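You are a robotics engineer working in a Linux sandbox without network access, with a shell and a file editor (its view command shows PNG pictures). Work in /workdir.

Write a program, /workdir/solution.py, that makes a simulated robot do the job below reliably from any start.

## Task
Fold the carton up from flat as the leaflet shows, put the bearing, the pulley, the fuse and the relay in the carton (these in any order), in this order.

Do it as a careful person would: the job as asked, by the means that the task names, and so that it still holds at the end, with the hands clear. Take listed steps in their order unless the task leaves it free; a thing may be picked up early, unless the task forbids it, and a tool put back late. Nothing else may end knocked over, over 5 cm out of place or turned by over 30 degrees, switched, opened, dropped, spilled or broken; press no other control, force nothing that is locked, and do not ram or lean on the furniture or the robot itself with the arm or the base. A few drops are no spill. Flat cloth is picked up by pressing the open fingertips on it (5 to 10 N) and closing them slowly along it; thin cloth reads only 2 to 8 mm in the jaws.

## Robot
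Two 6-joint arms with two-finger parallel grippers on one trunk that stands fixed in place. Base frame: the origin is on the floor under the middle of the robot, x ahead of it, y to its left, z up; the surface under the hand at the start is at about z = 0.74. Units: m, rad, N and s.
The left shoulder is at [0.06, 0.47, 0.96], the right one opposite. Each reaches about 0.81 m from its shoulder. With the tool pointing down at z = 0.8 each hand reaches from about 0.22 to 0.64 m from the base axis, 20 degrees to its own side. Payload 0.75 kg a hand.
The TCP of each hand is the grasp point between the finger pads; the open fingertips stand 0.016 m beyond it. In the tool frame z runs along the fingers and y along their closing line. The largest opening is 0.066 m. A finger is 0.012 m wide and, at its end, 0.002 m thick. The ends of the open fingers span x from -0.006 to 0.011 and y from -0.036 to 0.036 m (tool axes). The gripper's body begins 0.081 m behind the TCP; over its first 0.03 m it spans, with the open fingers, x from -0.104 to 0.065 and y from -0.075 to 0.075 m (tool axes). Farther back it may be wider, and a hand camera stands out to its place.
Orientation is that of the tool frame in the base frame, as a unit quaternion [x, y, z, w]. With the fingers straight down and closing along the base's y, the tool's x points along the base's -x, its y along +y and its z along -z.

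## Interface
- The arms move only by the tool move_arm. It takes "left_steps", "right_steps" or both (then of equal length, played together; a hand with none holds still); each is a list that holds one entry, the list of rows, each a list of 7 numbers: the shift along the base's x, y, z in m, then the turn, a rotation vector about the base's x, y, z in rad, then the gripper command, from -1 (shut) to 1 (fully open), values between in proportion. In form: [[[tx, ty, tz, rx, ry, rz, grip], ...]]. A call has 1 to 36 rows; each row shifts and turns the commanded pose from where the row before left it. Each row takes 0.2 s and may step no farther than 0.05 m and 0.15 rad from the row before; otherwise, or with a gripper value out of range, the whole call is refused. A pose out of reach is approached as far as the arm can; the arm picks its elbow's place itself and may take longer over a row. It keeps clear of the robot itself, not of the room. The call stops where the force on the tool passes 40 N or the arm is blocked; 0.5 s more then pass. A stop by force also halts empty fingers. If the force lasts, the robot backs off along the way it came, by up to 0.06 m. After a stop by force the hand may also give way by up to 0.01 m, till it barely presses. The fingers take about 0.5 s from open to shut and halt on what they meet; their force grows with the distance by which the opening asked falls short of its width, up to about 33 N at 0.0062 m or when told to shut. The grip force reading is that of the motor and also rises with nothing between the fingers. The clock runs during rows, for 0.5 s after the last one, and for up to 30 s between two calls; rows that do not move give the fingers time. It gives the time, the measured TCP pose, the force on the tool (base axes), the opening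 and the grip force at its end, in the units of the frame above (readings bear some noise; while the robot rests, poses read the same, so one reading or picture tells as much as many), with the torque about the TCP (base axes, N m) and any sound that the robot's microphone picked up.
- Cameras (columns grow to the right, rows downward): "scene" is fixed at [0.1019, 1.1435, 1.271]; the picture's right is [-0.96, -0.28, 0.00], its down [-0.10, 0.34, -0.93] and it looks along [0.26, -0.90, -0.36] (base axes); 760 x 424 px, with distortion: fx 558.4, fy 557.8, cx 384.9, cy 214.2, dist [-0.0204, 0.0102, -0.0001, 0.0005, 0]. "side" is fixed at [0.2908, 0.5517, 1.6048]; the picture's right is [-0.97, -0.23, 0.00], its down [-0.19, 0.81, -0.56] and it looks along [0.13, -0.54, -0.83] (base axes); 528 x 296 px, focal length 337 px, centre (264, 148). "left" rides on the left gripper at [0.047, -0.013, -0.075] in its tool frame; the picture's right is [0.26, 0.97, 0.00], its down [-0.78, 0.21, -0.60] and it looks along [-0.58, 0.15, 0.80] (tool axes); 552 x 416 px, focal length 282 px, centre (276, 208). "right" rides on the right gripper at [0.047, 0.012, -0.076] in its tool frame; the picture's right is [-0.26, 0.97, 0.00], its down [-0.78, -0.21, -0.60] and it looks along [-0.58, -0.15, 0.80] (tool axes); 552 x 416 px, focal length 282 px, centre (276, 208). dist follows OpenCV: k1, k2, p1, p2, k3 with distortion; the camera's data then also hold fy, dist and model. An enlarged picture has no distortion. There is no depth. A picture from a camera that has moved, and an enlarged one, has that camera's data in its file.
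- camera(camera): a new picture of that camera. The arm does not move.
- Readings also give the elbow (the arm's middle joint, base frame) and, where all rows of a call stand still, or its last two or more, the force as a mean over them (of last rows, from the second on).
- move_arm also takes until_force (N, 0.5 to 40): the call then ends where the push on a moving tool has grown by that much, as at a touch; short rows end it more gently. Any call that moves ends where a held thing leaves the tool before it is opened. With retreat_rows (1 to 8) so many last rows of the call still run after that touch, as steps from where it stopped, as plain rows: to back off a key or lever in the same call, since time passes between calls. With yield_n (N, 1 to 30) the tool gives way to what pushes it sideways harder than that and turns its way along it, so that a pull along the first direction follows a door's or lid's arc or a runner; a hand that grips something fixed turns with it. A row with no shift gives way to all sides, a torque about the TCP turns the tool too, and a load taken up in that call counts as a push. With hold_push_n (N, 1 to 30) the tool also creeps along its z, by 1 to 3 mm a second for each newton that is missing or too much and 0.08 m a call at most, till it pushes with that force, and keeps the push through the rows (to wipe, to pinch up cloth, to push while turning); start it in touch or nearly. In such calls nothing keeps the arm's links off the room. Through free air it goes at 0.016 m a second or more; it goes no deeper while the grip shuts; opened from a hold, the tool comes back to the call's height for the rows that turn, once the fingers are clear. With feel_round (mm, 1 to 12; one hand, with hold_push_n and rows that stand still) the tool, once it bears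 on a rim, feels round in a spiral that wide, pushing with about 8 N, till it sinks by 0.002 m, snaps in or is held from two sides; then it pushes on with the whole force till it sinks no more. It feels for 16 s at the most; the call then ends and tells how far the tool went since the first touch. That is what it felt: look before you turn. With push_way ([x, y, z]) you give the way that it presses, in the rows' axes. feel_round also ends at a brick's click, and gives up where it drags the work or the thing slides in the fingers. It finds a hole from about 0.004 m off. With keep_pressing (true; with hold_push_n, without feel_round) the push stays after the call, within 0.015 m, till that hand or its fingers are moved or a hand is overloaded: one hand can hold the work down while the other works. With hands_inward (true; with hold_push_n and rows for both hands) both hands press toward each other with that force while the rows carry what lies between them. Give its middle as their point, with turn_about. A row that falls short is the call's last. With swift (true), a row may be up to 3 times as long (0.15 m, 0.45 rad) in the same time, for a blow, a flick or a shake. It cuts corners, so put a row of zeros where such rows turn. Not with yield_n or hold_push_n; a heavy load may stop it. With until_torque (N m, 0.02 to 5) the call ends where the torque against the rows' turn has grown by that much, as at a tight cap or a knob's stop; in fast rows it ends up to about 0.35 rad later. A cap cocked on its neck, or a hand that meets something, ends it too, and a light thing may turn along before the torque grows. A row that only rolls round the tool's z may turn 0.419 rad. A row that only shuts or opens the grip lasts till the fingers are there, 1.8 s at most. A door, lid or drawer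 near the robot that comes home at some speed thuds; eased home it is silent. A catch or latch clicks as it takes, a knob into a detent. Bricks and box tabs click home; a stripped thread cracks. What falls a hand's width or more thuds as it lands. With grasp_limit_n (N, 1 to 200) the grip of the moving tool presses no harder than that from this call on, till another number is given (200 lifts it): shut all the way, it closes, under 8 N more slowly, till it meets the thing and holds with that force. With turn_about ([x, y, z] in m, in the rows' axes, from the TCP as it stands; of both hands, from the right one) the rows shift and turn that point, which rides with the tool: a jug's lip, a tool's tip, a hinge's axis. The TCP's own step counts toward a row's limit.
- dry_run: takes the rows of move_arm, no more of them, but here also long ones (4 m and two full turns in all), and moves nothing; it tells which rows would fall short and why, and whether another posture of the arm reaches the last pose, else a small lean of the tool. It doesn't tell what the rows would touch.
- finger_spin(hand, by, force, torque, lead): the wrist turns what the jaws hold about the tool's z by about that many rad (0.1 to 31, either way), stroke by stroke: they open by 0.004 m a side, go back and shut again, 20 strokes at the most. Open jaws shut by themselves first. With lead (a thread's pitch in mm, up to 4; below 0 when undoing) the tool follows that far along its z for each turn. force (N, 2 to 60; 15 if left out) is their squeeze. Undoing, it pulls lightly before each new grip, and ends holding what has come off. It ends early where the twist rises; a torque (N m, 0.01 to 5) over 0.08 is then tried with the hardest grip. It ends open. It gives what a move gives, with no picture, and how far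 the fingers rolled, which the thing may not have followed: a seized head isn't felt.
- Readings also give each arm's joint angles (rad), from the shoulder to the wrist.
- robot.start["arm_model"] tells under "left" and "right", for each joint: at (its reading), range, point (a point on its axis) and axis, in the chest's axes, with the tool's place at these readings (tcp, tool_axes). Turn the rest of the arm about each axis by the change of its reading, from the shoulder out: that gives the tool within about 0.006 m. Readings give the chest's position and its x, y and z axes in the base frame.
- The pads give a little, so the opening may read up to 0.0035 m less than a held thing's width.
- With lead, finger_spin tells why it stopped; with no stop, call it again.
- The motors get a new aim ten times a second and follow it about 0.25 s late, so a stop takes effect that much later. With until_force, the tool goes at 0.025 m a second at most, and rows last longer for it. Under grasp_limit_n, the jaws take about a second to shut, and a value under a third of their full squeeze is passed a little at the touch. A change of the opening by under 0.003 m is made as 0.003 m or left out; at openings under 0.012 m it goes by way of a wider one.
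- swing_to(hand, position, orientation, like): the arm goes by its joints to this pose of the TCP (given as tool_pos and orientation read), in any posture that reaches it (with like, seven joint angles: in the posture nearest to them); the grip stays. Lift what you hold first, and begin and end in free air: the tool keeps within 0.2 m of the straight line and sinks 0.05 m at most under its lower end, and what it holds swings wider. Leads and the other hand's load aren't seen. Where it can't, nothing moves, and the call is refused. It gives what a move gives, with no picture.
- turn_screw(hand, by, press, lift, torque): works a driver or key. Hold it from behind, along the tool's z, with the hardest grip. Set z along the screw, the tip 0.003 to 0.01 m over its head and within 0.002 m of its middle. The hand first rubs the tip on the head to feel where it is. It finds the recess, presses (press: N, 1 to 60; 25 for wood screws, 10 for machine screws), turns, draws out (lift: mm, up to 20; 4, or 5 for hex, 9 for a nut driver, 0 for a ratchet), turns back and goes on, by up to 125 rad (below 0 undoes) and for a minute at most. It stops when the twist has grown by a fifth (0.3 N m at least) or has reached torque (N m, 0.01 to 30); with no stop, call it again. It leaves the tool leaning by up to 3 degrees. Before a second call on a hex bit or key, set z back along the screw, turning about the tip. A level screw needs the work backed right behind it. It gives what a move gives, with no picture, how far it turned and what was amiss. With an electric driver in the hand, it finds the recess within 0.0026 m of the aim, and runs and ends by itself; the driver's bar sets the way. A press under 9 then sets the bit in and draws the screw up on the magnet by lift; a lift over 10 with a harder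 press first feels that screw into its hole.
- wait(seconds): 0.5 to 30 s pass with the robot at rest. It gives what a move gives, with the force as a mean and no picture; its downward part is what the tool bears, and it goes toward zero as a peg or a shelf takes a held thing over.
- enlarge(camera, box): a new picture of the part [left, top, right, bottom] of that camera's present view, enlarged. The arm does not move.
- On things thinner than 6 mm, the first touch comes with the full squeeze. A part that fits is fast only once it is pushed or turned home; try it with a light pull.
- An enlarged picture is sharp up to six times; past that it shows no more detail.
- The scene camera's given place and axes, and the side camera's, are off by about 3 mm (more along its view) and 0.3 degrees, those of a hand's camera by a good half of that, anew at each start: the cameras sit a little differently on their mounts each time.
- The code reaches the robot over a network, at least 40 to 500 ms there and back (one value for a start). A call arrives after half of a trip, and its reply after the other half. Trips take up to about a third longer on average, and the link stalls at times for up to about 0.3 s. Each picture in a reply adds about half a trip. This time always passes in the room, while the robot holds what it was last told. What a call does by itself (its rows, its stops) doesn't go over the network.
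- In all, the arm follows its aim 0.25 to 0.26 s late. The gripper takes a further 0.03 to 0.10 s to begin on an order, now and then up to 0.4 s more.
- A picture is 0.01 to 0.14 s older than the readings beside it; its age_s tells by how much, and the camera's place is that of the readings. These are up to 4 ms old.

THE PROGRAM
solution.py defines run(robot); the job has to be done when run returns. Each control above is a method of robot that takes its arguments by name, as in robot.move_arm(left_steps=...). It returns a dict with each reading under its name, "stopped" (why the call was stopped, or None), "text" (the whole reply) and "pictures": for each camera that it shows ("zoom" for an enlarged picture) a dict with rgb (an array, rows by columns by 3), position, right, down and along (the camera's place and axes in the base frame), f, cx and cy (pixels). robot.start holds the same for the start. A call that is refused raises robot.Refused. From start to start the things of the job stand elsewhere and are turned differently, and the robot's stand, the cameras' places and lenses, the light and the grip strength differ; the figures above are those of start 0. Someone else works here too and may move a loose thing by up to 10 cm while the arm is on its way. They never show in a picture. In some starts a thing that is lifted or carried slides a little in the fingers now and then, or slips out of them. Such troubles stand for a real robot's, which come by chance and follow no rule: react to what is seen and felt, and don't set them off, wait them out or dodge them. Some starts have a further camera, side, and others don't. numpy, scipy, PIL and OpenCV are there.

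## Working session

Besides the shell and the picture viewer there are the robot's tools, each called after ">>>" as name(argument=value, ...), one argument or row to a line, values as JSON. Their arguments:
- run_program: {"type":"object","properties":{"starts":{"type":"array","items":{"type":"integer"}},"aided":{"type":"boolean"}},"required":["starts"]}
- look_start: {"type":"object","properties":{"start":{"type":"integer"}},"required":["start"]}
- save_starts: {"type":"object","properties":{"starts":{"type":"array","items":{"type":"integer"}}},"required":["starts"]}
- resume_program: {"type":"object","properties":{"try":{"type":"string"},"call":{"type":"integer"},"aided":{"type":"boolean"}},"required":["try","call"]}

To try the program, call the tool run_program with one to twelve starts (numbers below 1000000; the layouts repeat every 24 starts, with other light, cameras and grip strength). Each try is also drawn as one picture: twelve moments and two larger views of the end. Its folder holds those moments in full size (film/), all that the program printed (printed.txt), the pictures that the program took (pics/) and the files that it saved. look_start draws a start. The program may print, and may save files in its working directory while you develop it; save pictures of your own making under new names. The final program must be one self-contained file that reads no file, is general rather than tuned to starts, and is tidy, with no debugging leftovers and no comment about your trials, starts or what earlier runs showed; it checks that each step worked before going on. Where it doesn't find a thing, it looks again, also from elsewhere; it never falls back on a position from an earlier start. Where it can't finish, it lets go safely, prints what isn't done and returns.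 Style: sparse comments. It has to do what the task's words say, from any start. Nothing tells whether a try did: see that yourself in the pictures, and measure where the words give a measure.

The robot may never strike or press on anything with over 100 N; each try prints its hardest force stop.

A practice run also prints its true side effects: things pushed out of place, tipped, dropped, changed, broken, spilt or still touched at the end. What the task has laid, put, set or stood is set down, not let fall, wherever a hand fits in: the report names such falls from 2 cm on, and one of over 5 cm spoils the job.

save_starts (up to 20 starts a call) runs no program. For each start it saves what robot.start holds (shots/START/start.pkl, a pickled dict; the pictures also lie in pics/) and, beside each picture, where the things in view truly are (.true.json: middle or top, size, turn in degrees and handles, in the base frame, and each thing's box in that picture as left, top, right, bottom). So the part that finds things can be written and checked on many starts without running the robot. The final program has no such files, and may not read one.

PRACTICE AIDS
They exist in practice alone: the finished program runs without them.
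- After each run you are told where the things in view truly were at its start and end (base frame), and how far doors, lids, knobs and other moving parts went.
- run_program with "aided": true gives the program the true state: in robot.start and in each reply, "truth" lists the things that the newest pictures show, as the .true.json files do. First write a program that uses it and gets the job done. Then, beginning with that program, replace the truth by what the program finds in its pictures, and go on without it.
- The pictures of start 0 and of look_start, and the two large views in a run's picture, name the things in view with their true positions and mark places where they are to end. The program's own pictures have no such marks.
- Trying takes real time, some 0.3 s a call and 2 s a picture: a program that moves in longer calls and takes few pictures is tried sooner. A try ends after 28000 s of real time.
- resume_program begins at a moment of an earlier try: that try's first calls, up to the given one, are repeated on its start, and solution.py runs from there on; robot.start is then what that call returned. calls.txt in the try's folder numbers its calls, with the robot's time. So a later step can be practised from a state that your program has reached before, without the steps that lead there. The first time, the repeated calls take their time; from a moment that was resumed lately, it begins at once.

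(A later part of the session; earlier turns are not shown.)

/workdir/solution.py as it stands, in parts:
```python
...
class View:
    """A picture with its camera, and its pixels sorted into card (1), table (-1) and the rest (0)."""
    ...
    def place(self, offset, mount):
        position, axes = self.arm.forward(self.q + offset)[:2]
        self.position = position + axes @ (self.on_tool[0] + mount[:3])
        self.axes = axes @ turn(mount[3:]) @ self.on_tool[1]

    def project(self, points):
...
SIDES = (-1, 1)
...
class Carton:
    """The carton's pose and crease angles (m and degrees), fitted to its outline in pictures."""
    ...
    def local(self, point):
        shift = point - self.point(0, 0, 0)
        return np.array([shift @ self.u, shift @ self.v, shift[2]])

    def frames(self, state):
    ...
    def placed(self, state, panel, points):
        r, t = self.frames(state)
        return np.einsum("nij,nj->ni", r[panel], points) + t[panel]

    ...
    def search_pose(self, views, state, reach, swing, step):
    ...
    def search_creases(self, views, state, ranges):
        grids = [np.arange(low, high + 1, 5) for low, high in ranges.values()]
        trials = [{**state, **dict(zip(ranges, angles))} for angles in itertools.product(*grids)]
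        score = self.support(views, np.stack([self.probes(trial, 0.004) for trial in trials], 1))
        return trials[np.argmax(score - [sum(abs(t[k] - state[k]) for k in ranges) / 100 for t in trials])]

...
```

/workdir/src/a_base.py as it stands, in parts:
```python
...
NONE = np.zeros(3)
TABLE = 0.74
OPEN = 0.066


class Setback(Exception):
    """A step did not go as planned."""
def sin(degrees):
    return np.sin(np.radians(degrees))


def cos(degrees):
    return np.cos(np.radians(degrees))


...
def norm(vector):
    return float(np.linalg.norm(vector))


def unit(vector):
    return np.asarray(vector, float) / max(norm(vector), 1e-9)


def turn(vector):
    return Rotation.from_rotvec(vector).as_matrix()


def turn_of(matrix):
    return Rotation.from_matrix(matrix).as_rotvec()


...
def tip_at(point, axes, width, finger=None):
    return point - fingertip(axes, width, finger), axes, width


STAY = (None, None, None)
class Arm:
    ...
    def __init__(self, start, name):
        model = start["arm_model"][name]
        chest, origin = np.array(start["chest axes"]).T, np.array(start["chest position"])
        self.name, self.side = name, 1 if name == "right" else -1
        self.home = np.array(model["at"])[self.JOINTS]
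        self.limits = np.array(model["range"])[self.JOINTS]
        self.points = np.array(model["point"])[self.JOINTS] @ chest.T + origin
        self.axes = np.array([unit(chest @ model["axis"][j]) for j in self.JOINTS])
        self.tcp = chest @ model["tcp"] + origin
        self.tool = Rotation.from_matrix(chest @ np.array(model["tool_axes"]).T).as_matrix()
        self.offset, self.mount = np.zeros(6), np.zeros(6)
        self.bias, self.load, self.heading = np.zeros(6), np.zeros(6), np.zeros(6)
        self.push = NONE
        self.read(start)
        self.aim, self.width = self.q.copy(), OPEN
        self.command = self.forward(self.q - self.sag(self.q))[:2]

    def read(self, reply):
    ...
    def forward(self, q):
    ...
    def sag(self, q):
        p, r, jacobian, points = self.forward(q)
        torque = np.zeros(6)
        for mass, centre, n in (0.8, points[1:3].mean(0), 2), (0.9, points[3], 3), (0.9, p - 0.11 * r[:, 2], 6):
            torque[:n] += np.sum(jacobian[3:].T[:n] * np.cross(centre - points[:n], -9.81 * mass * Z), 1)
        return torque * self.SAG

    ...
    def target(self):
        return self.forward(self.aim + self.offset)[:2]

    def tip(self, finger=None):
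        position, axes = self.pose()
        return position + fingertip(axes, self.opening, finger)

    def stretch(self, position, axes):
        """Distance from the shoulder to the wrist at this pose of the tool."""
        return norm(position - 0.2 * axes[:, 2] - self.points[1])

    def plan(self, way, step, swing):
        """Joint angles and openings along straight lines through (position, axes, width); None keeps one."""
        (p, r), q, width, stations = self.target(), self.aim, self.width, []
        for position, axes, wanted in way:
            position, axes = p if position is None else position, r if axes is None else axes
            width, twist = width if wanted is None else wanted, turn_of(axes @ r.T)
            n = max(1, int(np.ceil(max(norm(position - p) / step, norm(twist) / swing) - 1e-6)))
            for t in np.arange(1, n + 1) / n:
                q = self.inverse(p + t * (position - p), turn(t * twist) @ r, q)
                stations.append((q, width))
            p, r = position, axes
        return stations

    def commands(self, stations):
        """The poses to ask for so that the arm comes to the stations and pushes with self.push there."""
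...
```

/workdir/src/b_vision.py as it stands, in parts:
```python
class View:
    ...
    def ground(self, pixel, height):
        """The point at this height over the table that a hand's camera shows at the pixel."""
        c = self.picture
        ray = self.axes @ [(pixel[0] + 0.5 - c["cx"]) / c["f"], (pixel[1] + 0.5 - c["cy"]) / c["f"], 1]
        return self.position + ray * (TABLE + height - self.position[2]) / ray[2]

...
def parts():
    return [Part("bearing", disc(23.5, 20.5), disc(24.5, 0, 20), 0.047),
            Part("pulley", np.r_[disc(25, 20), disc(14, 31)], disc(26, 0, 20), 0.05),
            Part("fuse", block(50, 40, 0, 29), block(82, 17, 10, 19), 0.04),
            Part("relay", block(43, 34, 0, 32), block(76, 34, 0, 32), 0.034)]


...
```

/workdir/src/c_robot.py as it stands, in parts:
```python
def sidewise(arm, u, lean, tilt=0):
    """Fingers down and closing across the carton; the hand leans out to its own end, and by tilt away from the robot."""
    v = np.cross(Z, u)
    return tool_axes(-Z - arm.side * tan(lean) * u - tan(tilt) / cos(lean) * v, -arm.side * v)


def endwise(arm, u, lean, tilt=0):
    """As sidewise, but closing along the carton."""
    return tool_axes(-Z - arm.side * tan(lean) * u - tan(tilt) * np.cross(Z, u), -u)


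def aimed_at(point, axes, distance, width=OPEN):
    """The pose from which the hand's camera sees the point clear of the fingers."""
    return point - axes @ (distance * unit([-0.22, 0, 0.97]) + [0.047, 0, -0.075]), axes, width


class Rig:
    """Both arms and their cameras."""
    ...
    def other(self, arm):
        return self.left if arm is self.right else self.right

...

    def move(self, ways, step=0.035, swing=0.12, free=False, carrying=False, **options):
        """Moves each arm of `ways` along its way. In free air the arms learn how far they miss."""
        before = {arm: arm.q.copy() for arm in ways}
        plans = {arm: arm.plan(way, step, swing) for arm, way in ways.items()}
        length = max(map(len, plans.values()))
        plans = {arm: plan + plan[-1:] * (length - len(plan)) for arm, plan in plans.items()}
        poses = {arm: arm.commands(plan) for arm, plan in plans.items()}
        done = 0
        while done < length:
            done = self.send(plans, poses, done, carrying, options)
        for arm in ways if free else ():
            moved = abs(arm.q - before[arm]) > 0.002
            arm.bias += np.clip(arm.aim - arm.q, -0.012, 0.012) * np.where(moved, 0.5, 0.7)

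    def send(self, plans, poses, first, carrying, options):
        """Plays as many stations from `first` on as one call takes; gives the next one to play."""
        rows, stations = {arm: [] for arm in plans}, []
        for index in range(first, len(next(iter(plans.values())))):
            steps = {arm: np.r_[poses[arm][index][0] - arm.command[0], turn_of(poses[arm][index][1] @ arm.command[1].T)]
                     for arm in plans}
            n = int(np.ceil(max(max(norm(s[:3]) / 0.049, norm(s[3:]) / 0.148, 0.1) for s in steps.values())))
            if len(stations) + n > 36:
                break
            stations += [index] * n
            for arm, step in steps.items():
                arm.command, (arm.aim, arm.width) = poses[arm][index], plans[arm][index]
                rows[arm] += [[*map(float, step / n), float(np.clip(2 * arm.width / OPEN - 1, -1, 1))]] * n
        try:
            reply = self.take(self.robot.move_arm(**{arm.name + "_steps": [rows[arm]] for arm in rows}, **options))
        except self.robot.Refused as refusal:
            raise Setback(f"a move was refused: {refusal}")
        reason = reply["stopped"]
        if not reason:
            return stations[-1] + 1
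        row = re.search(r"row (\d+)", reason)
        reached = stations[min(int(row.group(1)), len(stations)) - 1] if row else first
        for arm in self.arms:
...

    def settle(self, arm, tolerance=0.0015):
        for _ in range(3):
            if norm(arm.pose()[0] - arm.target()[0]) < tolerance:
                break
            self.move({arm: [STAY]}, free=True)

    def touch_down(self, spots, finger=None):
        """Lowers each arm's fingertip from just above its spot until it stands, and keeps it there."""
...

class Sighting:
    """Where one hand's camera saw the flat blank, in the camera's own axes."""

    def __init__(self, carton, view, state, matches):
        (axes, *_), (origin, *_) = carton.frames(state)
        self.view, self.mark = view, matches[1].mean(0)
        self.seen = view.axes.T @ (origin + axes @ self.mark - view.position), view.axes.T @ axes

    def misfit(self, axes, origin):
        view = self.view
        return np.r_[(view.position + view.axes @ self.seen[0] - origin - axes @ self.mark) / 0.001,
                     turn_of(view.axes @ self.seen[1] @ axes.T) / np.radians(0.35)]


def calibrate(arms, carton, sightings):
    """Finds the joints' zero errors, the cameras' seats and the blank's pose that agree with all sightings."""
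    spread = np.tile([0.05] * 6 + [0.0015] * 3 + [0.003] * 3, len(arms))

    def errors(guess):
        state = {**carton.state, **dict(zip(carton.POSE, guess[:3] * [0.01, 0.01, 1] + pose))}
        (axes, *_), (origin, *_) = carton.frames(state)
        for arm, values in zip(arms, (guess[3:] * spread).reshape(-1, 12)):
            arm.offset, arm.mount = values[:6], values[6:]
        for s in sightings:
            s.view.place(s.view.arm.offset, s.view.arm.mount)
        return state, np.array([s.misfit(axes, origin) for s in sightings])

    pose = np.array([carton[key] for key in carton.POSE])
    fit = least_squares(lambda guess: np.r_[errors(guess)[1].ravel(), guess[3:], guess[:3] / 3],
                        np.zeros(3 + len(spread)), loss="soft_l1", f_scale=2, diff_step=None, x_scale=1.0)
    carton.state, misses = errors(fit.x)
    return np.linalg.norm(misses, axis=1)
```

```bash
cd /workdir && python3 - <<'E'
s=open('src/c_robot.py').read()
s=s[:s.index("class Sighting:")]+'''class Sighting:
    """Where one hand's camera saw the flat blank, in the camera's own axes, and how surely."""

    def __init__(self, carton, view, state, matches):
        (axes, *_), (origin, *_) = carton.frames(state)
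        panel, points, pixels, normal = matches
        self.view, self.mark = view, points.mean(0)
        middle = origin + axes @ self.mark
        self.seen = view.axes.T @ (middle - view.position), view.axes.T @ axes
        spokes = carton.placed(state, panel, points) - middle
        shown = [view.project(middle + view.axes @ d[:3] + spokes @ turn(view.axes @ d[3:]).T) for d in 1e-5 * np.eye(7, 6, -1)]
        slope = np.sum((np.array(shown[1:]) - shown[0]) * normal, 2) / 1.5e-5
        self.weight = np.linalg.inv(np.linalg.cholesky(np.linalg.inv(slope @ slope.T) + np.diag([7e-4] * 3 + [2e-3] * 3) ** 2))

    def misfit(self, axes, origin):
        view = self.view
        return self.weight @ np.r_[self.seen[0] - view.axes.T @ (origin + axes @ self.mark - view.position),
                                   turn_of(self.seen[1] @ axes.T @ view.axes)]


def calibrate(arms, carton, sightings):
    """Finds the joints' zero errors, the cameras' seats and the blank's pose that agree with all sightings."""
    spread = np.tile([0.025, 0.015, 0.015, 0.04, 0.03, 0.03] + [0.0012] * 3 + [0.003] * 3, len(arms))

    def errors(guess):
        state = {**carton.state, **dict(zip(carton.POSE, guess[:3] * [0.01, 0.01, 1] + pose))}
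        (axes, *_), (origin, *_) = carton.frames(state)
        for arm, values in zip(arms, (guess[3:] * spread).reshape(-1, 12)):
            arm.offset, arm.mount = values[:6], values[6:]
        for s in sightings:
            s.view.place(s.view.arm.offset, s.view.arm.mount)
        return state, np.array([s.misfit(axes, origin) for s in sightings]).reshape(-1, 6)

    pose = np.array([carton[key] for key in carton.POSE])
    fit = least_squares(lambda guess: np.r_[errors(guess)[1].ravel(), guess[3:], guess[:3] / 2],
                        np.zeros(3 + len(spread)), loss="soft_l1", f_scale=2, ftol=1e-4)
    carton.state, misses = errors(fit.x)
    return np.linalg.norm(misses, axis=1)
'''
s=s.replace("unit([-0.22, 0, 0.97])","unit([-0.27, 0, 0.96])")
old=s[s.index("    def move(self, ways"):s.index("    def send(self")]
new='''    def move(self, ways, step=0.035, swing=0.12, free=False, carrying=False):
        """Moves each arm of `ways` along its way. In free air the arms learn how far they miss."""
        before = {arm: arm.q.copy() for arm in ways}
        plans = {arm: arm.plan(way, step, swing) for arm, way in ways.items()}
        length = max(map(len, plans.values()))
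        plans = {arm: plan + plan[-1:] * (length - len(plan)) for arm, plan in plans.items()}
        poses = {arm: arm.commands(plan) for arm, plan in plans.items()}
        done = 0
        while done < length:
            done = self.send(plans, poses, done, carrying)
        for arm in ways if free else ():
            arm.learn(abs(arm.q - before[arm]) > 0.002)

    def travel(self, goals, carrying=False):
        """Takes each hand up, over and down to its goal, a list of poses."""
        ways = {}
        for arm, way in goals.items():
            arm.relax()
            (here, axes), (there, turned, width) = arm.target(), way[0]
            ways[arm] = [(np.maximum(here, ALOFT), axes, None), (np.maximum(there, ALOFT), turned, width), *way, STAY]
        self.move(ways, free=True, carrying=carrying)

'''
s=s.replace(old,new).replace("def send(self, plans, poses, first, carrying, options):","def send(self, plans, poses, first, carrying):").replace("for arm in rows}, **options))","for arm in rows}))")
s=s.replace('''    def settle(self, arm, tolerance=0.0015):
        for _ in range(3):
            if norm(arm.pose()[0] - arm.target()[0]) < tolerance:
                break
            self.move({arm: [STAY]}, free=True)
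''','''    def settle(self, *arms):
        for _ in range(3):
            ways = {arm: [STAY] for arm in arms if norm(arm.pose()[0] - arm.target()[0]) > 0.0015}
            if ways:
                self.move(ways, free=True)
''')
open('src/c_robot.py','w').write(s)

s=open('src/a_base.py').read()
s=s.replace("OPEN = 0.066\n","OPEN = 0.066\nALOFT = np.array([-np.inf, -np.inf, TABLE + 0.125])\n")
s=s.replace('''    def plan(self, way''','''    def relax(self):
        self.push, self.load = NONE, np.zeros(6)

    def learn(self, moved):
        """Makes up for the miss after a move in free air. A gross one means that the robot has changed its command."""
        if norm(self.pose()[0] - self.target()[0]) > 0.009:
            self.command = self.forward(self.q + self.STICTION * self.heading + self.bias - self.sag(self.q))[:2]
        else:
            self.bias += np.clip(self.aim - self.q, -0.012, 0.012) * np.where(moved, 0.5, 0.7)

    def strain(self):
        """Leans harder into a load that holds the hand back."""
        self.load = np.clip(self.load + 0.5 * (self.aim - self.q), -self.MOST_LOAD, self.MOST_LOAD)

    def plan(self, way''')
open('src/a_base.py','w').write(s)
E
cat > src/d_bench.py <<'E'


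class Bench:
    """The robot and what it knows of the things on its table."""

    def __init__(self, robot):
        self.robot, self.rig, self.carton, self.parts = robot, Rig(robot), Carton(), parts()
        self.table_edge, self.free = None, None

    def look_pose(self, arm):
        end = self.carton.point(arm.side * 0.17, 0, 0)
        end[:2] = np.clip(end[0], 0.37, 0.47), -arm.side * np.clip(-arm.side * end[1], 0.14, 0.26)
        return aimed_at(end, sidewise(arm, -Y, 25), 0.25)

    def withdraw(self):
        """Opens both hands a little and takes them clear."""
        for arm in self.rig.arms:
            for _ in range(3):
                try:
                    arm.relax()
                    position, axes = arm.pose()
                    if position[2] < ALOFT[2] - 0.01:
                        width = min(arm.opening + 0.012, OPEN)
                        self.rig.move({arm: [(position, axes, width), STAY, STAY, (position - 0.03 * axes[:, 2], None, None)]})
                    self.rig.travel({arm: [self.look_pose(arm)]})
                    break
                except Setback:
                    continue

    def insist(self, what, step, *arguments, tries=4):
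        for _ in range(tries):
            try:
                return step(*arguments)
            except Setback as setback:
                print(f"{what}: {setback}")
                self.withdraw()
        raise Setback(f"gave up trying to {what}")

    def find_blank(self):
        """Finds the flat blank, and from it how the arms' readings are off."""
        rig, carton, sightings = self.rig, self.carton, []
        scene = View(self.robot.camera(camera="scene")["pictures"]["scene"])
        state = carton.search_pose([scene], {**carton.state, "x": 0.45, "y": 0, "yaw": 0}, 0.2, 90, 0.02)
        carton.state = carton.refine([scene], carton.search_pose([scene], state, 0.024, 8, 0.008), carton.POSE, (5, 3, 2))[0]
        for hold, lean, back, distance in ((sidewise, 25, 0, 0.25), (endwise, 40, 0, 0.24), (endwise, 12, 0.06, 0.21),
                                           (sidewise, 10, 0, 0.19), (sidewise, 35, 0.06, 0.3)):
            ends = {arm: np.minimum(carton.point(arm.side * 0.17, 0, 0), [0.47, 1, 1]) - back * X for arm in rig.arms}
            for arm, end in ends.items():
                end[1] = -arm.side * max(-arm.side * end[1], 0.14)
            rig.travel({arm: [aimed_at(end, hold(arm, -Y, lean), distance)] for arm, end in ends.items()})
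            for view in map(rig.view, rig.arms):
                state = carton.search_pose([view], carton.state, 0.07, 12, 0.01)
                state, (matches,), share = carton.refine([view], state, {**carton.POSE, "z": 0.02, "roll": 5, "pitch": 5},
                                                         (24, 16, 10, 6, 4, 3))
                if share > 0.8 and len(matches[0]) > 60:
                    sightings.append(Sighting(carton, view, state, matches))
            misses = calibrate(rig.arms, carton, sightings)
        sightings = [s for s, miss in zip(sightings, misses) if miss < 5]
        if len(sightings) < len(misses):
            calibrate(rig.arms, carton, sightings)
        if min(sum(s.view.arm is arm for s in sightings) for arm in rig.arms) < 3:
            raise Setback("the blank was not seen alike from all sides")

    def look(self, *arms, creases=None):
        """Brings the carton's pose up to date, and the creases named with the ranges to seek them in."""
        rig, carton, creases = self.rig, self.carton, creases or {}
        rig.travel({arm: [self.look_pose(arm)] for arm in arms})
        views = [rig.view(arm) for arm in arms]
        bent = {key: 3 for key in carton.PANELS if key != "base"}
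        freedom = {**carton.POSE, **bent, **dict.fromkeys(creases, 20), "z": 0.001, "roll": 0.4, "pitch": 0.4}
        for reach, swing in (0.03, 8), (0.13, 45):
            state = carton.search_pose(views, carton.state, reach, swing, 0.01)
            state = carton.refine(views, state, carton.POSE, (16, 8, 5))[0]
            for _ in range(2):
                for key, span in creases.items():
                    state = carton.search_creases(views, state, {key: span})
                state, matches, share = carton.refine(views, state, freedom, (8, 5, 3))
            if share > 0.7:
                kept = [*carton.POSE, *creases]
                carton.state.update({key: state[key] for key in kept})
                return
        raise Setback("the carton is not where it was looked for")
E
cat > src/e_fold.py <<'E'


class Finger:
    """One fingertip, steered in mm and N along the carton's u (counted toward the hand's own end), its v, and up."""

    def __init__(self, folder, arm, axes, width=0, toward=None):
        self.folder, self.rig, self.carton, self.arm = folder, folder.rig, folder.carton, arm
        self.axes, self.width, self.ground = axes, width, folder.ground[arm]
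        self.toward = None if toward is None else self.vector(*toward, 0)

    def vector(self, u, v, up):
        return self.arm.side * u * self.carton.u + v * self.carton.v + up * Z

    def point(self, u, v, height):
        return self.carton.point(0, 0, self.ground) + self.vector(u, v, height) / 1000

    def pose(self, u, v, height, width=None, axes=None):
        self.width, self.axes = self.width if width is None else width, self.axes if axes is None else axes
        return tip_at(self.point(u, v, height), self.axes, self.width / 1000, self.toward)

    def reach(self, *points):
        self.rig.travel({self.arm: [self.pose(*point) for point in points]})

    def go(self, *points, push=NONE, step=20):
        """The holding hand meanwhile pushes back."""
        ways, holder = {self.arm: [self.pose(*point) for point in points]}, self.folder.holder
        self.arm.push = self.vector(*push)
        if holder:
            holder.push, ways[holder] = -HOLD * Z - 0.6 * self.arm.push * [1, 1, 0], [STAY]
        self.rig.move(ways, step / 1000)

    def plant(self, u, v):
        """Stands the tip on the table."""
        self.reach((u, v, 10))
        self.rig.settle(self.arm)
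        self.rig.touch_down({self.arm: self.point(u, v, 1)}, self.toward)
        self.ground = self.folder.ground[self.arm] = self.arm.tip(self.toward)[2] - TABLE


HOLD = 12


def polar(radius, degrees):
    return radius * np.array([cos(degrees), sin(degrees)])


class Folder:
    """Folds the carton. One hand holds it down while the other works."""

    def __init__(self, bench):
        self.bench, self.rig, self.carton = bench, bench.rig, bench.carton
        self.ground = dict.fromkeys(self.rig.arms, 0.002)

    @property
    def holder(self):
        return next((arm for arm in self.rig.arms if arm.holding), None)

    def press(self, spots, lean):
        """Stands each hand's shut fingers on the card at (u, v), and presses."""
        fingers = {}
        for arm, spot in spots.items():
            for tilt in range(0, -21, -4):
                fingers[arm] = Finger(self, arm, sidewise(arm, self.carton.u, lean, tilt))
                if arm.stretch(*fingers[arm].pose(*spot, 0)[:2]) < 0.52:
                    break
        self.rig.travel({arm: [fingers[arm].pose(*spot, 14)] for arm, spot in spots.items()})
        self.rig.settle(*spots)
        self.rig.touch_down({arm: fingers[arm].point(*spot, 4) for arm, spot in spots.items()})
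        for arm in spots:
            arm.push = -HOLD * Z
        self.rig.move({arm: [STAY] for arm in spots})

    def hold(self, arm, u, v, lean):
        self.press({arm: (u, v)}, lean)
        arm.holding = True

    def shift(self, x):
        """Slides the carton by its flat ends to the middle of the table, square to the robot and this far from it."""
        rig, carton = self.rig, self.carton
        for _ in range(4):
            self.bench.look(*rig.arms)
            middle, goal, yaw = carton.point(0, 0, 0), np.array([x, 0, TABLE]), carton["yaw"]
            if abs(middle[0] - x) < 0.007 and abs(middle[1]) < 0.012 and abs(yaw) < 3:
                return
            self.press(dict.fromkeys(rig.arms, (160, -10)), 22)
            ways, shares = {}, np.linspace(0, 1, 2 + int(abs(yaw) / 5))[1:]
            for arm in rig.arms:
                (position, axes), spoke = arm.target(), arm.tip() - middle
                shifts = [t * (goal - middle) + turn(np.radians(-t * yaw) * Z) @ spoke - spoke for t in shares]
                ways[arm] = [(position + shift, axes, None) for shift in shifts]
                arm.push = -HOLD * Z + 4 * unit(shifts[-1] - ([NONE] + shifts)[-2])
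            rig.move(ways, 0.008)
            for arm in rig.arms:
                arm.push = -HOLD * Z
            rig.move({arm: [STAY] for arm in rig.arms})
            carton.state.update(x=x, y=0, yaw=0)
        raise Setback("the carton does not slide into place")

    def lift_ear(self, arm, sv):
        """Pushes on the edge of a flat ear, so that friction takes it up."""
        finger, v = Finger(self, arm, endwise(arm, self.carton.u, 14), 66, (1, 0)), sv * 100
        finger.plant(192, v)
        finger.go((186.5, v, 0), (186.5, v, 0), push=(-11, 0, -2))
        for angles in (3, 6, 10, 14), (18, 22, 26), (30, 34, 38, 42):
            finger.go(*[(114.7 + 71.5 * cos(a), v, 71.5 * sin(a)) for a in angles],
                      push=(-11 * cos(angles[1]), 0, -11 * sin(angles[1])), step=4)
        finger.go((181, v, 55), (205, v, 40))

    def pull_wall(self, arm, sv):
        """Takes the lifted ear in the jaws and turns the wall up by it."""
        rig, v = self.rig, sv * 105
        finger = Finger(self, arm, endwise(arm, self.carton.u, 42), 66, (1, 0))
        finger.reach((205, v, 20))
        finger.go((200, v, 5), (166, v, 7))
        rig.move({arm: [(None, None, 0)] * 3})
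        if arm.opening < 0.0008:
            raise Setback("the ear is not in the jaws")
        rig.travel({rig.other(arm): [self.bench.look_pose(rig.other(arm))]})
        (position, axes), crease, most = arm.target(), finger.point(0, sv * 77, 1), 45 if sv < 0 else 60
        turns = [turn(np.radians(sv * a) * self.carton.u) for a in [*range(5, most + 1, 5), *np.linspace(most, 0.6 * (most - 14), 4)]]
        rig.move({arm: [(crease + r @ (position - crease), r @ axes, None) for r in turns]})
        position, axes = arm.target()
        rig.move({arm: [(None, None, 0.05)] * 3 + [(position - 0.06 * axes[:, 2] + 0.02 * Z, None, None)]})

    def on_ear(self, sv, angle, along, up, off=0):
        """The point beside an ear at this angle, so far along it, up its wall and off its outer face."""
        wall, (out, inward) = self.carton["wall", sv], polar(along, angle) + polar(off, angle - 90)
        return 114.7 + out, sv * (77 + up * cos(wall) - inward * sin(wall)), up * sin(wall) + inward * cos(wall)

    def flatten_ear(self, arm, sv):
        finger = Finger(self, arm, sidewise(arm, self.carton.u, 15))
        finger.reach(self.on_ear(sv, 40, 56, 14))
        finger.go(*[self.on_ear(sv, angle, 56, 14) for angle in (20, 10, 0, -3)], step=8)
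        finger.go(self.on_ear(sv, 30, 56, 14))

    def overfold_wall(self, arm, sv, u):
        """Gets a finger under the wall and lays it nearly onto the base, as it springs halfway back."""
        start = self.carton["wall", sv]
        finger = Finger(self, arm, sidewise(arm, self.carton.u, 32, sv * 8), 66, (0, sv))

        def behind(angle):
            if angle <= 80:
                below = np.interp(angle, [min(start, 79), 80], [max(57 * sin(start) - 7, 8), 11])
                return (u, sv * (77 + 57 * cos(angle) + 1.5 * sin(angle) - 0.2 * below), 57 * sin(angle) - below + 3,
                        np.interp(angle, [min(start, 69), 70], [66, 45]))
            out, up = polar(np.interp(angle, [125, 160], [46, 48]), angle) + polar(2, angle - 90)
            return u, sv * (77 + out), up + 4.5, 45

        finger.reach((u, sv * (90 + 57 * cos(start)), behind(start)[2]))
        finger.go(behind(start))
        for angle in 30, 45, 60, 80, 100, 115, 130, 142, 152, 160, 166:
            if angle > start:
                push = 0, -sv * (7 if angle <= 80 else 8 * sin(angle)), 4 * cos(angle) if angle < 135 else -10 if angle < 150 else -16
                finger.go(behind(max(start, angle - 7)), behind(angle), push=push, step=6)
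                if angle > 50:
                    arm.strain()
        arm.relax()
        finger.go((u, sv * 45, 33), (u, sv * 70, 48), (u, sv * 100, 48))

    def raise_wall(self, sv):
        rig, bench, carton, wall, ear = self.rig, self.bench, self.carton, ("wall", sv), ("ear", 1, sv)
        self.shift(max(0.425, bench.table_edge + 0.112) if sv < 0 else 0.39)
        bench.look(*rig.arms, creases={wall: (0, 100), ear: (0, 45)})
        if carton[wall] < 10:
            if carton[ear] < 12:
                self.hold(rig.left, 135, sv * 100, 20)
                bench.look(rig.right)
                self.lift_ear(rig.right, sv)
                bench.look(rig.right, creases={ear: (0, 45)})
                if carton[ear] < 10:
                    raise Setback("the ear slipped off the finger")
            self.pull_wall(rig.right, sv)
            bench.look(*rig.arms, creases={wall: (0, 45), ear: (0, 45)})
            if carton[wall] < 10:
                raise Setback("the wall did not come up with its ear")
        if carton[wall] < 35 and carton[ear] > 12:
            self.flatten_ear(rig.right, sv)
            bench.look(rig.right, creases={wall: (0, 45), ear: (0, 45)})
        arm, u = (rig.right, -40) if sv < 0 else (rig.left, 80)
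        self.hold(rig.other(arm), 10 - u, -sv * 35, 28)
        self.overfold_wall(arm, sv, u)
        carton.state.update({wall: 84, ear: -33, ("ear", -1, sv): -33})
        bench.look(*rig.arms, creases={wall: (0, 100), ear: (-45, 10), ("ear", -1, sv): (-45, 10)})
        if carton[wall] < 76:
            raise Setback("the wall sprang too far back")

    def fold_ear(self, arm, sv):
        finger, start = Finger(self, arm, sidewise(arm, self.carton.u, 15)), int(self.carton["ear", arm.side, sv])
        finger.reach(self.on_ear(sv, start - 20, 52, 33, 12))
        angles = *range(start - 5, 100, 20), *range(110, 171, 10), 130, 110, 90, 70
        finger.go(*[self.on_ear(sv, angle, 52, 33, 12) for angle in angles], step=15)
        self.carton.state["ear", arm.side, sv] = 83

    def fold_ears(self, arm):
        rig, carton = self.rig, self.carton
        ears = {("ear", arm.side, sv): (-45, 90) for sv in SIDES}
        self.bench.look(*rig.arms, creases=ears)
        self.hold(rig.other(arm), 35, 0, 18)
        self.bench.look(arm)
        for sv in SIDES:
            if carton["ear", arm.side, sv] < 60:
                self.fold_ear(arm, sv)
        self.bench.look(arm, creases=ears)
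        if min(carton[ear] for ear in ears) < 60:
            raise Setback("an ear still stands out")

    def right_wall(self, arm, sv):
        """Pushes a wall upright again; folding its ears has let it sink back."""
        finger = Finger(self, arm, sidewise(arm, self.carton.u, 20))
        finger.reach((85, sv * 106, 43))
        finger.go((85, sv * 76, 43), push=(0, -3 * sv, 0), step=8)
        finger.go((85, sv * 100, 43), step=10)

    def lift_flap(self, arm):
        """Pushes on the edge of a flat end, so that friction takes it up."""
        finger = Finger(self, arm, endwise(arm, self.carton.u, 14), 66, (1, 0))

        def edge(angle):
            outer = min(angle / 3, 6)
            out, up = polar(61, outer) + polar(59, outer + angle)
            return 118 + out, 0, up

        finger.plant(244, 0)
        finger.go((238, 0, 0), (238, 0, 0), push=(-10, 0, -2))
        for angles in (2, 5, 8, 12, 16), (20, 24, 28), (33, 38, 44), (50, 56):
            finger.go(*map(edge, angles), push=(-10 * cos(angles[1] + 3), 0, -10 * sin(angles[1] + 3)), step=5)
        finger.go((226, 0, 63), (258, 0, 38))

    def roll_end(self, arm):
        """One finger rolls the end up and over; the other then backs it while the tabs are worked into their slots."""
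        rig, u = self.rig, self.carton.u
        finger = Finger(self, arm, None, 15, (-1, 0))

        def at(out, height, width, lean):
            return 118 + out, 0, height, width, endwise(arm, u, lean)

        def astride(inner, outer_height):
            return at(*inner, np.hypot(inner[0], outer_height - inner[1]), np.degrees(np.arctan2(inner[1] - outer_height, -inner[0])))

        def rolled(angle, outer_height, length):
            return astride(np.array([-7.3, 57]) - polar(length, angle) + polar(1.5, angle + 90), outer_height)

        def rock(leans, width, push=NONE):
            position, axes = arm.target()
            arm.push, tip = push, position + 0.016 * axes[:, 2]
            rig.move({arm: [(tip - 0.016 * r[:, 2], r, width) for r in (endwise(arm, u, lean) for lean in leans)]})

        finger.reach(at(140, 16, 15, 12))
        finger.go(at(125, 6, 15, 12), at(112, 6, 15, 12), step=12)
        finger.go(at(105, 30, 15, 15), at(90, 60, 30, 25), at(70, 80, 55, 35), at(40, 86, 66, 40), at(-20, 86, 66, 40),
                  push=(-2, 0, 0), step=12)
        finger.go(at(-40, 84, 66, 40), astride((-47, 76), 36), push=(-3, 0, 0), step=12)
        finger.go(rolled(-12, 36, 43), rolled(0, 36, 43), push=(-2, 0, -3), step=12)
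        finger.go(rolled(15, 32, 43), rolled(30, 27, 45), push=(-1, 0, -5), step=12)
        finger.go(rolled(45, 22, 46), rolled(62, 17, 47), push=(0, 0, -2), step=12)
        clicks = rig.clicks
        for _ in range(4):
            rock((-3, 0, 3, 6, 8, 8), 0)
            if arm.opening < 0.0105:
                break
            rock((3, -3), arm.opening + 0.004)
        for lean in -4, -8, -12, -16, -20:
            heard = rig.clicks - clicks
            rock([lean], 0, -4 * Z)
            if heard >= 2:
                break
        rock([lean] * 3, 0.033)
        rock([0], 0.033)
        return rig.clicks - clicks

    def close_end(self, arm):
        rig, bench, carton, top = self.rig, self.bench, self.carton, ("top", arm.side)
        walls = {("wall", sv): (60, 100) for sv in SIDES}
        bench.look(*rig.arms)
        self.hold(rig.other(arm), 35, 0, 18)
        bench.look(arm, creases={top: (0, 60)})
        if carton[top] < 9:
            self.lift_flap(arm)
            bench.look(arm, creases={top: (0, 60)})
            if carton[top] < 9:
                raise Setback("the end slipped off the finger")
        for sv in SIDES:
            self.right_wall(arm, sv)
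        bench.look(arm, creases=walls)
        clicks = self.roll_end(arm)
        carton.state.update({("outer", arm.side): 90, top: 82, ("inner", arm.side): 97, **dict.fromkeys(walls, 88)})
        bench.look(*rig.arms)
        if clicks < 2:
            raise Setback("the tabs did not click home")

    def fold(self):
        rig, insist = self.rig, self.bench.insist
        for sv, name in (-1, "front"), (1, "back"):
            insist(f"raise the {name} wall", self.raise_wall, sv)
        insist("slide the carton onto the table", self.shift, max(0.39, self.bench.table_edge + 0.085))
        for arm in rig.arms:
            insist(f"fold the {arm.name} ears in", self.fold_ears, arm)
        for arm in rig.arms:
            insist(f"roll the {arm.name} end over", self.close_end, arm)
E
python3 - <<'E'
s=open('/workdir/src/a_base.py').read()
s=s.replace("""        self.bias, self.load, self.heading = np.zeros(6), np.zeros(6), np.zeros(6)
        self.push = NONE
""","""        self.bias, self.heading = np.zeros(6), np.zeros(6)
        self.relax()
""").replace("self.push, self.load = NONE, np.zeros(6)","self.push, self.load, self.holding = NONE, np.zeros(6), False")
open('/workdir/src/a_base.py','w').write(s)
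E
cat > dev0.py <<'E'


# ---- dev shim
import pickle,time,sys
LOG=open('log.txt','w'); RECS=[]; TRACE=[]; KNOWN={}; CALLS=[0]; VERBOSE=[1]; STATES={}
def log(*a):
    print(*[np.round(x,4).tolist() if isinstance(x,(np.ndarray,list,tuple,float,np.floating)) else x for x in a],file=LOG,flush=True)
_print=print
def print(*a,**k):
    if 'file' not in k: _print('PRINT',*a,file=LOG,flush=True)
    _print(*a,**k)
def mm(x): return np.round(np.asarray(x)*1000).astype(int).tolist()
def angles():
    T=KNOWN; flip='carton' in T and abs(T['carton']['yaw']-90)<60; tr=str.maketrans('lrfb','rlbf') if flip else {}
    return ' '.join(f"{n}={a:.0f}" for n,a in sorted((''.join(w[0] for w in n.split()[1:]).translate(tr),t['now']) for n,t in T.items() if 'now' in t) if abs(a)>2.5)
def tpose():
    t=KNOWN.get('carton'); return f"c={mm(t['centre'][:2])} {t['yaw']%180-90:.0f}"+(f" tilt{t['tilt']}" if t['tilt'] else '') if t else ''
def short(k): return 'xlr'[0]*0+(k if isinstance(k,str) else {'wall':lambda:'xbf'[k[1]]+'w','ear':lambda:'xrl'[k[1]]+'xbf'[k[2]]+'e'}.get(k[0],lambda:'xrl'[k[1]]+{'outer':'ow','top':'wt','inner':'iw'}[k[0]])())
_take=Rig.take
def take(s,r):
    CALLS[0]+=1; KNOWN.update({t['name']:t for t in r.get('truth',[])}); s.last=r; _take(s,r)
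    if r['stopped']: log('STOP',CALLS[0],r['stopped'])
    ex=[l for l in r['text'].split('\n') if l.startswith('heard')]
    if ex: log('  TXT',CALLS[0],*ex)
    for a in s.arms: TRACE.append((a.name,r['t'],a.command,a.aim.copy(),a.q.copy(),a.heading.copy(),a.bias.copy(),np.array(a.push),np.r_[a.force,r[a.name+'_wrist_torque']],CALLS[0],a.opening))
    return r
Rig.take=take
def view(s,arm):
    r=s.robot.camera(camera=arm.name); CALLS[0]+=1; KNOWN.update({t['name']:t for t in r.get('truth',[])}); v=View(r['pictures'][arm.name],arm)
    RECS.append(dict(n=CALLS[0],h=arm.name,pic=v.picture,q=arm.q.copy(),reading=arm.reading,off=arm.offset.copy(),mount=arm.mount.copy(),truth=dict(KNOWN),opening=arm.opening,state=dict(B[0].carton.state))); return v
Rig.view=view
B=[None]
def wrap(cls,name,after=None,before=None):
    f=getattr(cls,name)
    def g(s,*a,**k):
        if before: before(s,*a,**k)
        r=f(s,*a,**k)
        if after: after(s,r,*a,**k)
        return r
    setattr(cls,name,g)
def nm(a): return [getattr(x,'name',x) for x in a]
def at(f):
    p=f.carton.local(f.arm.tip(f.toward))*1000; return np.round([p[0]*f.arm.side,p[1],p[2]-f.ground*1000]).astype(int).tolist()
def fgo(f,r,*pts,**k):
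    if VERBOSE[0]>1: h=f.folder.holder; log('   ',np.round(pts[-1][:3]).astype(int).tolist(),'at',at(f),'w%.0f'%(f.arm.opening*1e3),f.arm.force.round().astype(int).tolist(),int(norm(h.force)) if h else '',angles())
wrap(Finger,'go',fgo)
wrap(Finger,'plant',lambda f,r,*a:log('  plant',at(f),'ground %.1f'%(f.ground*1e3),'F',int(norm(f.arm.force))))
wrap(Folder,'press',lambda s,r,spots,lean:log('  press',*[f"{a.name[0]} z{(a.tip()[2]-TABLE)*1e3:.1f} F{a.force.round().astype(int).tolist()} r{a.stretch(*a.pose()):.2f}" for a in spots]))
for n in 'lift_ear','pull_wall','flatten_ear','overfold_wall','fold_ear','right_wall','lift_flap','roll_end':
    wrap(Folder,n,lambda s,r,*a,n=n:log(CALLS[0],n,*nm(a),'' if r is None else r,'|',angles()))
_refine=Carton.refine; SHARE=[0,0,None]
def refine(s,*a):
    r=_refine(s,*a); SHARE[:]=r[2],sum(len(m[0]) for m in r[1]),r[0]; return r
Carton.refine=refine
def looked(b,r,*arms,creases=None):
    c=b.carton; RECS[-1]['creases']=creases; RECS[-1]['narms']=len(arms)
    log(CALLS[0],'look',''.join(a.name[0] for a in arms),mm([c['x'],c['y']]),'%.1f z%.1f q%.2f n%d'%(c['yaw'],SHARE[2]['z']*1e3,*SHARE[:2]),*['%s=%.0f'%(short(k),c[k]) for k in creases or()],'|',tpose(),angles() if creases else '')
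wrap(Bench,'look',looked)
def snap(b,what,*a,**k):
    log('==',CALLS[0],what); STATES[CALLS[0]]=dict(state=dict(b.carton.state),edge=b.table_edge,arms=[dict(offset=a.offset,mount=a.mount,bias=a.bias.copy()) for a in b.rig.arms],parts=[(p.place,p.yaw,p.packed) for p in b.parts])
wrap(Bench,'insist',before=snap)
_init=Bench.__init__
def init(s,robot): _init(s,robot); B[0]=s; KNOWN.update({t['name']:t for t in robot.start.get('truth',[])})
Bench.__init__=init
_cal=calibrate
def calibrate(*a):
    r=_cal(*a)
    if len(r)>7 or VERBOSE[0]>1: log('cal',r.round(1))
    return r
def save(robot):
    pickle.dump(dict(start=robot.start,recs=RECS,trace=TRACE,states=STATES),open('recs.pkl','wb'))
E
cat > x2.py <<'E'
def run(robot):
    VERBOSE[0]=2
    b=Bench(robot); b.table_edge=.25
    try:
        b.find_blank(); CALLS[0]+=1
        for a in b.rig.arms: log(np.degrees(a.offset).round(1),mm(a.mount[:3]))
        _ins=Bench.insist; Bench.insist=lambda s,*a:_ins(s,*a,tries=2)
        Folder(b).fold()
    except Setback as e: print(e)
    finally: save(robot)
E
cat > mk.sh <<'E'
#!/bin/bash
cd /workdir; cat src/[a-z]_*.py dev0.py $1 > solution.py; python3 -m py_compile solution.py
E
cat > lg.sh <<'E'
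#!/bin/bash
d=$(ls -d /workdir/runs/*${1}|tail -1); sed 's/, / /g' $d/log.txt
E
chmod +x mk.sh; ./mk.sh x2.py; python3 -c "import pyflakes" 2>&1 | tail -1
```

```text
ModuleNotFoundError: No module named 'pyflakes'
```

>>> run_program(
  starts=[4],
  aided=true,
)

```text
start 4: the program ran to its end; ended at 536 s after 337 calls; force stops 3, the hardest at 40 N; side effects: none; picture: runs/043_start4/film.png
truly, at the start (base frame, m): carton middle [0.412, -0.015, 0.741], turned -88.0 degrees; bearing middle [0.458, 0.274, 0.75], turned 107.0 degrees; carton inside top [0.416, -0.014, 0.743], turned -88.0 degrees; pulley middle [0.488, 0.381, 0.755], turned 166.0 degrees; fuse middle [0.283, -0.354, 0.754], turned 149.0 degrees; relay middle [0.627, -0.362, 0.756], turned 27.0 degrees; carton left front ear middle [0.302, 0.131, 0.741], turned to 0.0 degrees (shut 90.0, open 0.0); carton left outer wall middle [0.407, 0.133, 0.741], turned to 0.0 degrees (shut 90.0, open 0.0); carton left wall top middle [0.405, 0.165, 0.741], turned to 0.0 degrees (shut 90.0, open 0.0); carton left inner wall middle [0.404, 0.197, 0.741], turned to 0.0 degrees (shut 90.0, open 0.0); carton right front ear middle [0.314, -0.168, 0.741], turned to 0.0 degrees (shut 90.0, open 0.0); carton front wall middle [0.307, -0.019, 0.741], turned to 0.0 degrees (shut 90.0, open 0.0); carton right outer wall middle [0.418, -0.162, 0.741], turned to 0.0 degrees (shut 90.0, open 0.0); carton right wall top middle [0.42, -0.194, 0.741], turned to 0.0 degrees (shut 90.0, open 0.0); carton right inner wall middle [0.421, -0.226, 0.741], turned to 0.0 degrees (shut 90.0, open 0.0); carton left back ear middle [0.511, 0.139, 0.741], turned to 0.0 degrees (shut 90.0, open 0.0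)
truly, at the end (base frame, m): carton middle [0.383, -0.003, 0.741], turned -89.0 degrees; bearing middle [0.459, 0.274, 0.75], turned 107.0 degrees; carton inside top [0.387, -0.003, 0.743], turned -89.0 degrees; pulley middle [0.488, 0.381, 0.755], turned 166.0 degrees; fuse middle [0.283, -0.354, 0.754], turned 149.0 degrees; relay middle [0.627, -0.362, 0.756], turned 27.0 degrees; carton left back ear middle [0.427, 0.124, 0.772], turned to 70.4 degrees (shut 90.0, open 0.0); carton left front ear middle [0.336, 0.121, 0.771], turned to 72.7 degrees (shut 90.0, open 0.0); carton left outer wall middle [0.38, 0.144, 0.742], turned to 0.2 degrees (shut 90.0, open 0.0); carton left wall top middle [0.379, 0.177, 0.742], turned to 8.4 degrees (shut 90.0, open 0.0); carton left inner wall middle [0.379, 0.208, 0.747], turned to 0.3 degrees (shut 90.0, open 0.0); carton back wall middle [0.462, -0.001, 0.771], turned to 85.1 degrees (shut 90.0, open 0.0); carton front wall middle [0.305, -0.005, 0.771], turned to 87.6 degrees (shut 90.0, open 0.0); carton right inner wall middle [0.387, -0.215, 0.743], turned to 0.9 degrees (shut 90.0, open 0.0); carton right back ear middle [0.431, -0.124, 0.772], turned to 78.6 degrees (shut 90.0, open 0.0); carton right wall top middle [0.387, -0.183, 0.742], turned to 0.1 degrees (shut 90.0, open 0.0)
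truly, parts that move: carton left front ear turns from 90 (shut) to 0 (open) degrees: 0 at the start, -78.1 to 79.9 on the way, 72.7 at the end; carton left outer wall turns from 90 (shut) to 0 (open) degrees: 0 at the start, -0.1 to 10 on the way, 0.2 at the end; carton left wall top turns from 90 (shut) to 0 (open) degrees: 0 at the start, -0.1 to 26.5 on the way, 8.4 at the end; carton left inner wall turns from 90 (shut) to 0 (open) degrees: 0 at the start, -1.6 to 15 on the way, 0.3 at the end; carton right front ear turns from 90 (shut) to 0 (open) degrees: 0 at the start, -78.1 to 79.1 on the way, 78.3 at the end; carton front wall turns from 90 (shut) to 0 (open) degrees: 0 at the start, 0 to 161.2 on the way, 87.6 at the end; carton right outer wall turns from 90 (shut) to 0 (open) degrees: 0 at the start, -3.6 to 0.5 on the way, 0.5 at the end; carton right wall top turns from 90 (shut) to 0 (open) degrees: 0 at the start, -0.1 to 0.8 on the way, 0.1 at the end
raise the front wall: the ear slipped off the finger
roll the left end over: the end slipped off the finger
roll the left end over: stopped in row 1 (left hand): the arm was blocked (hand on the other arm)
gave up trying to roll the left end over
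```

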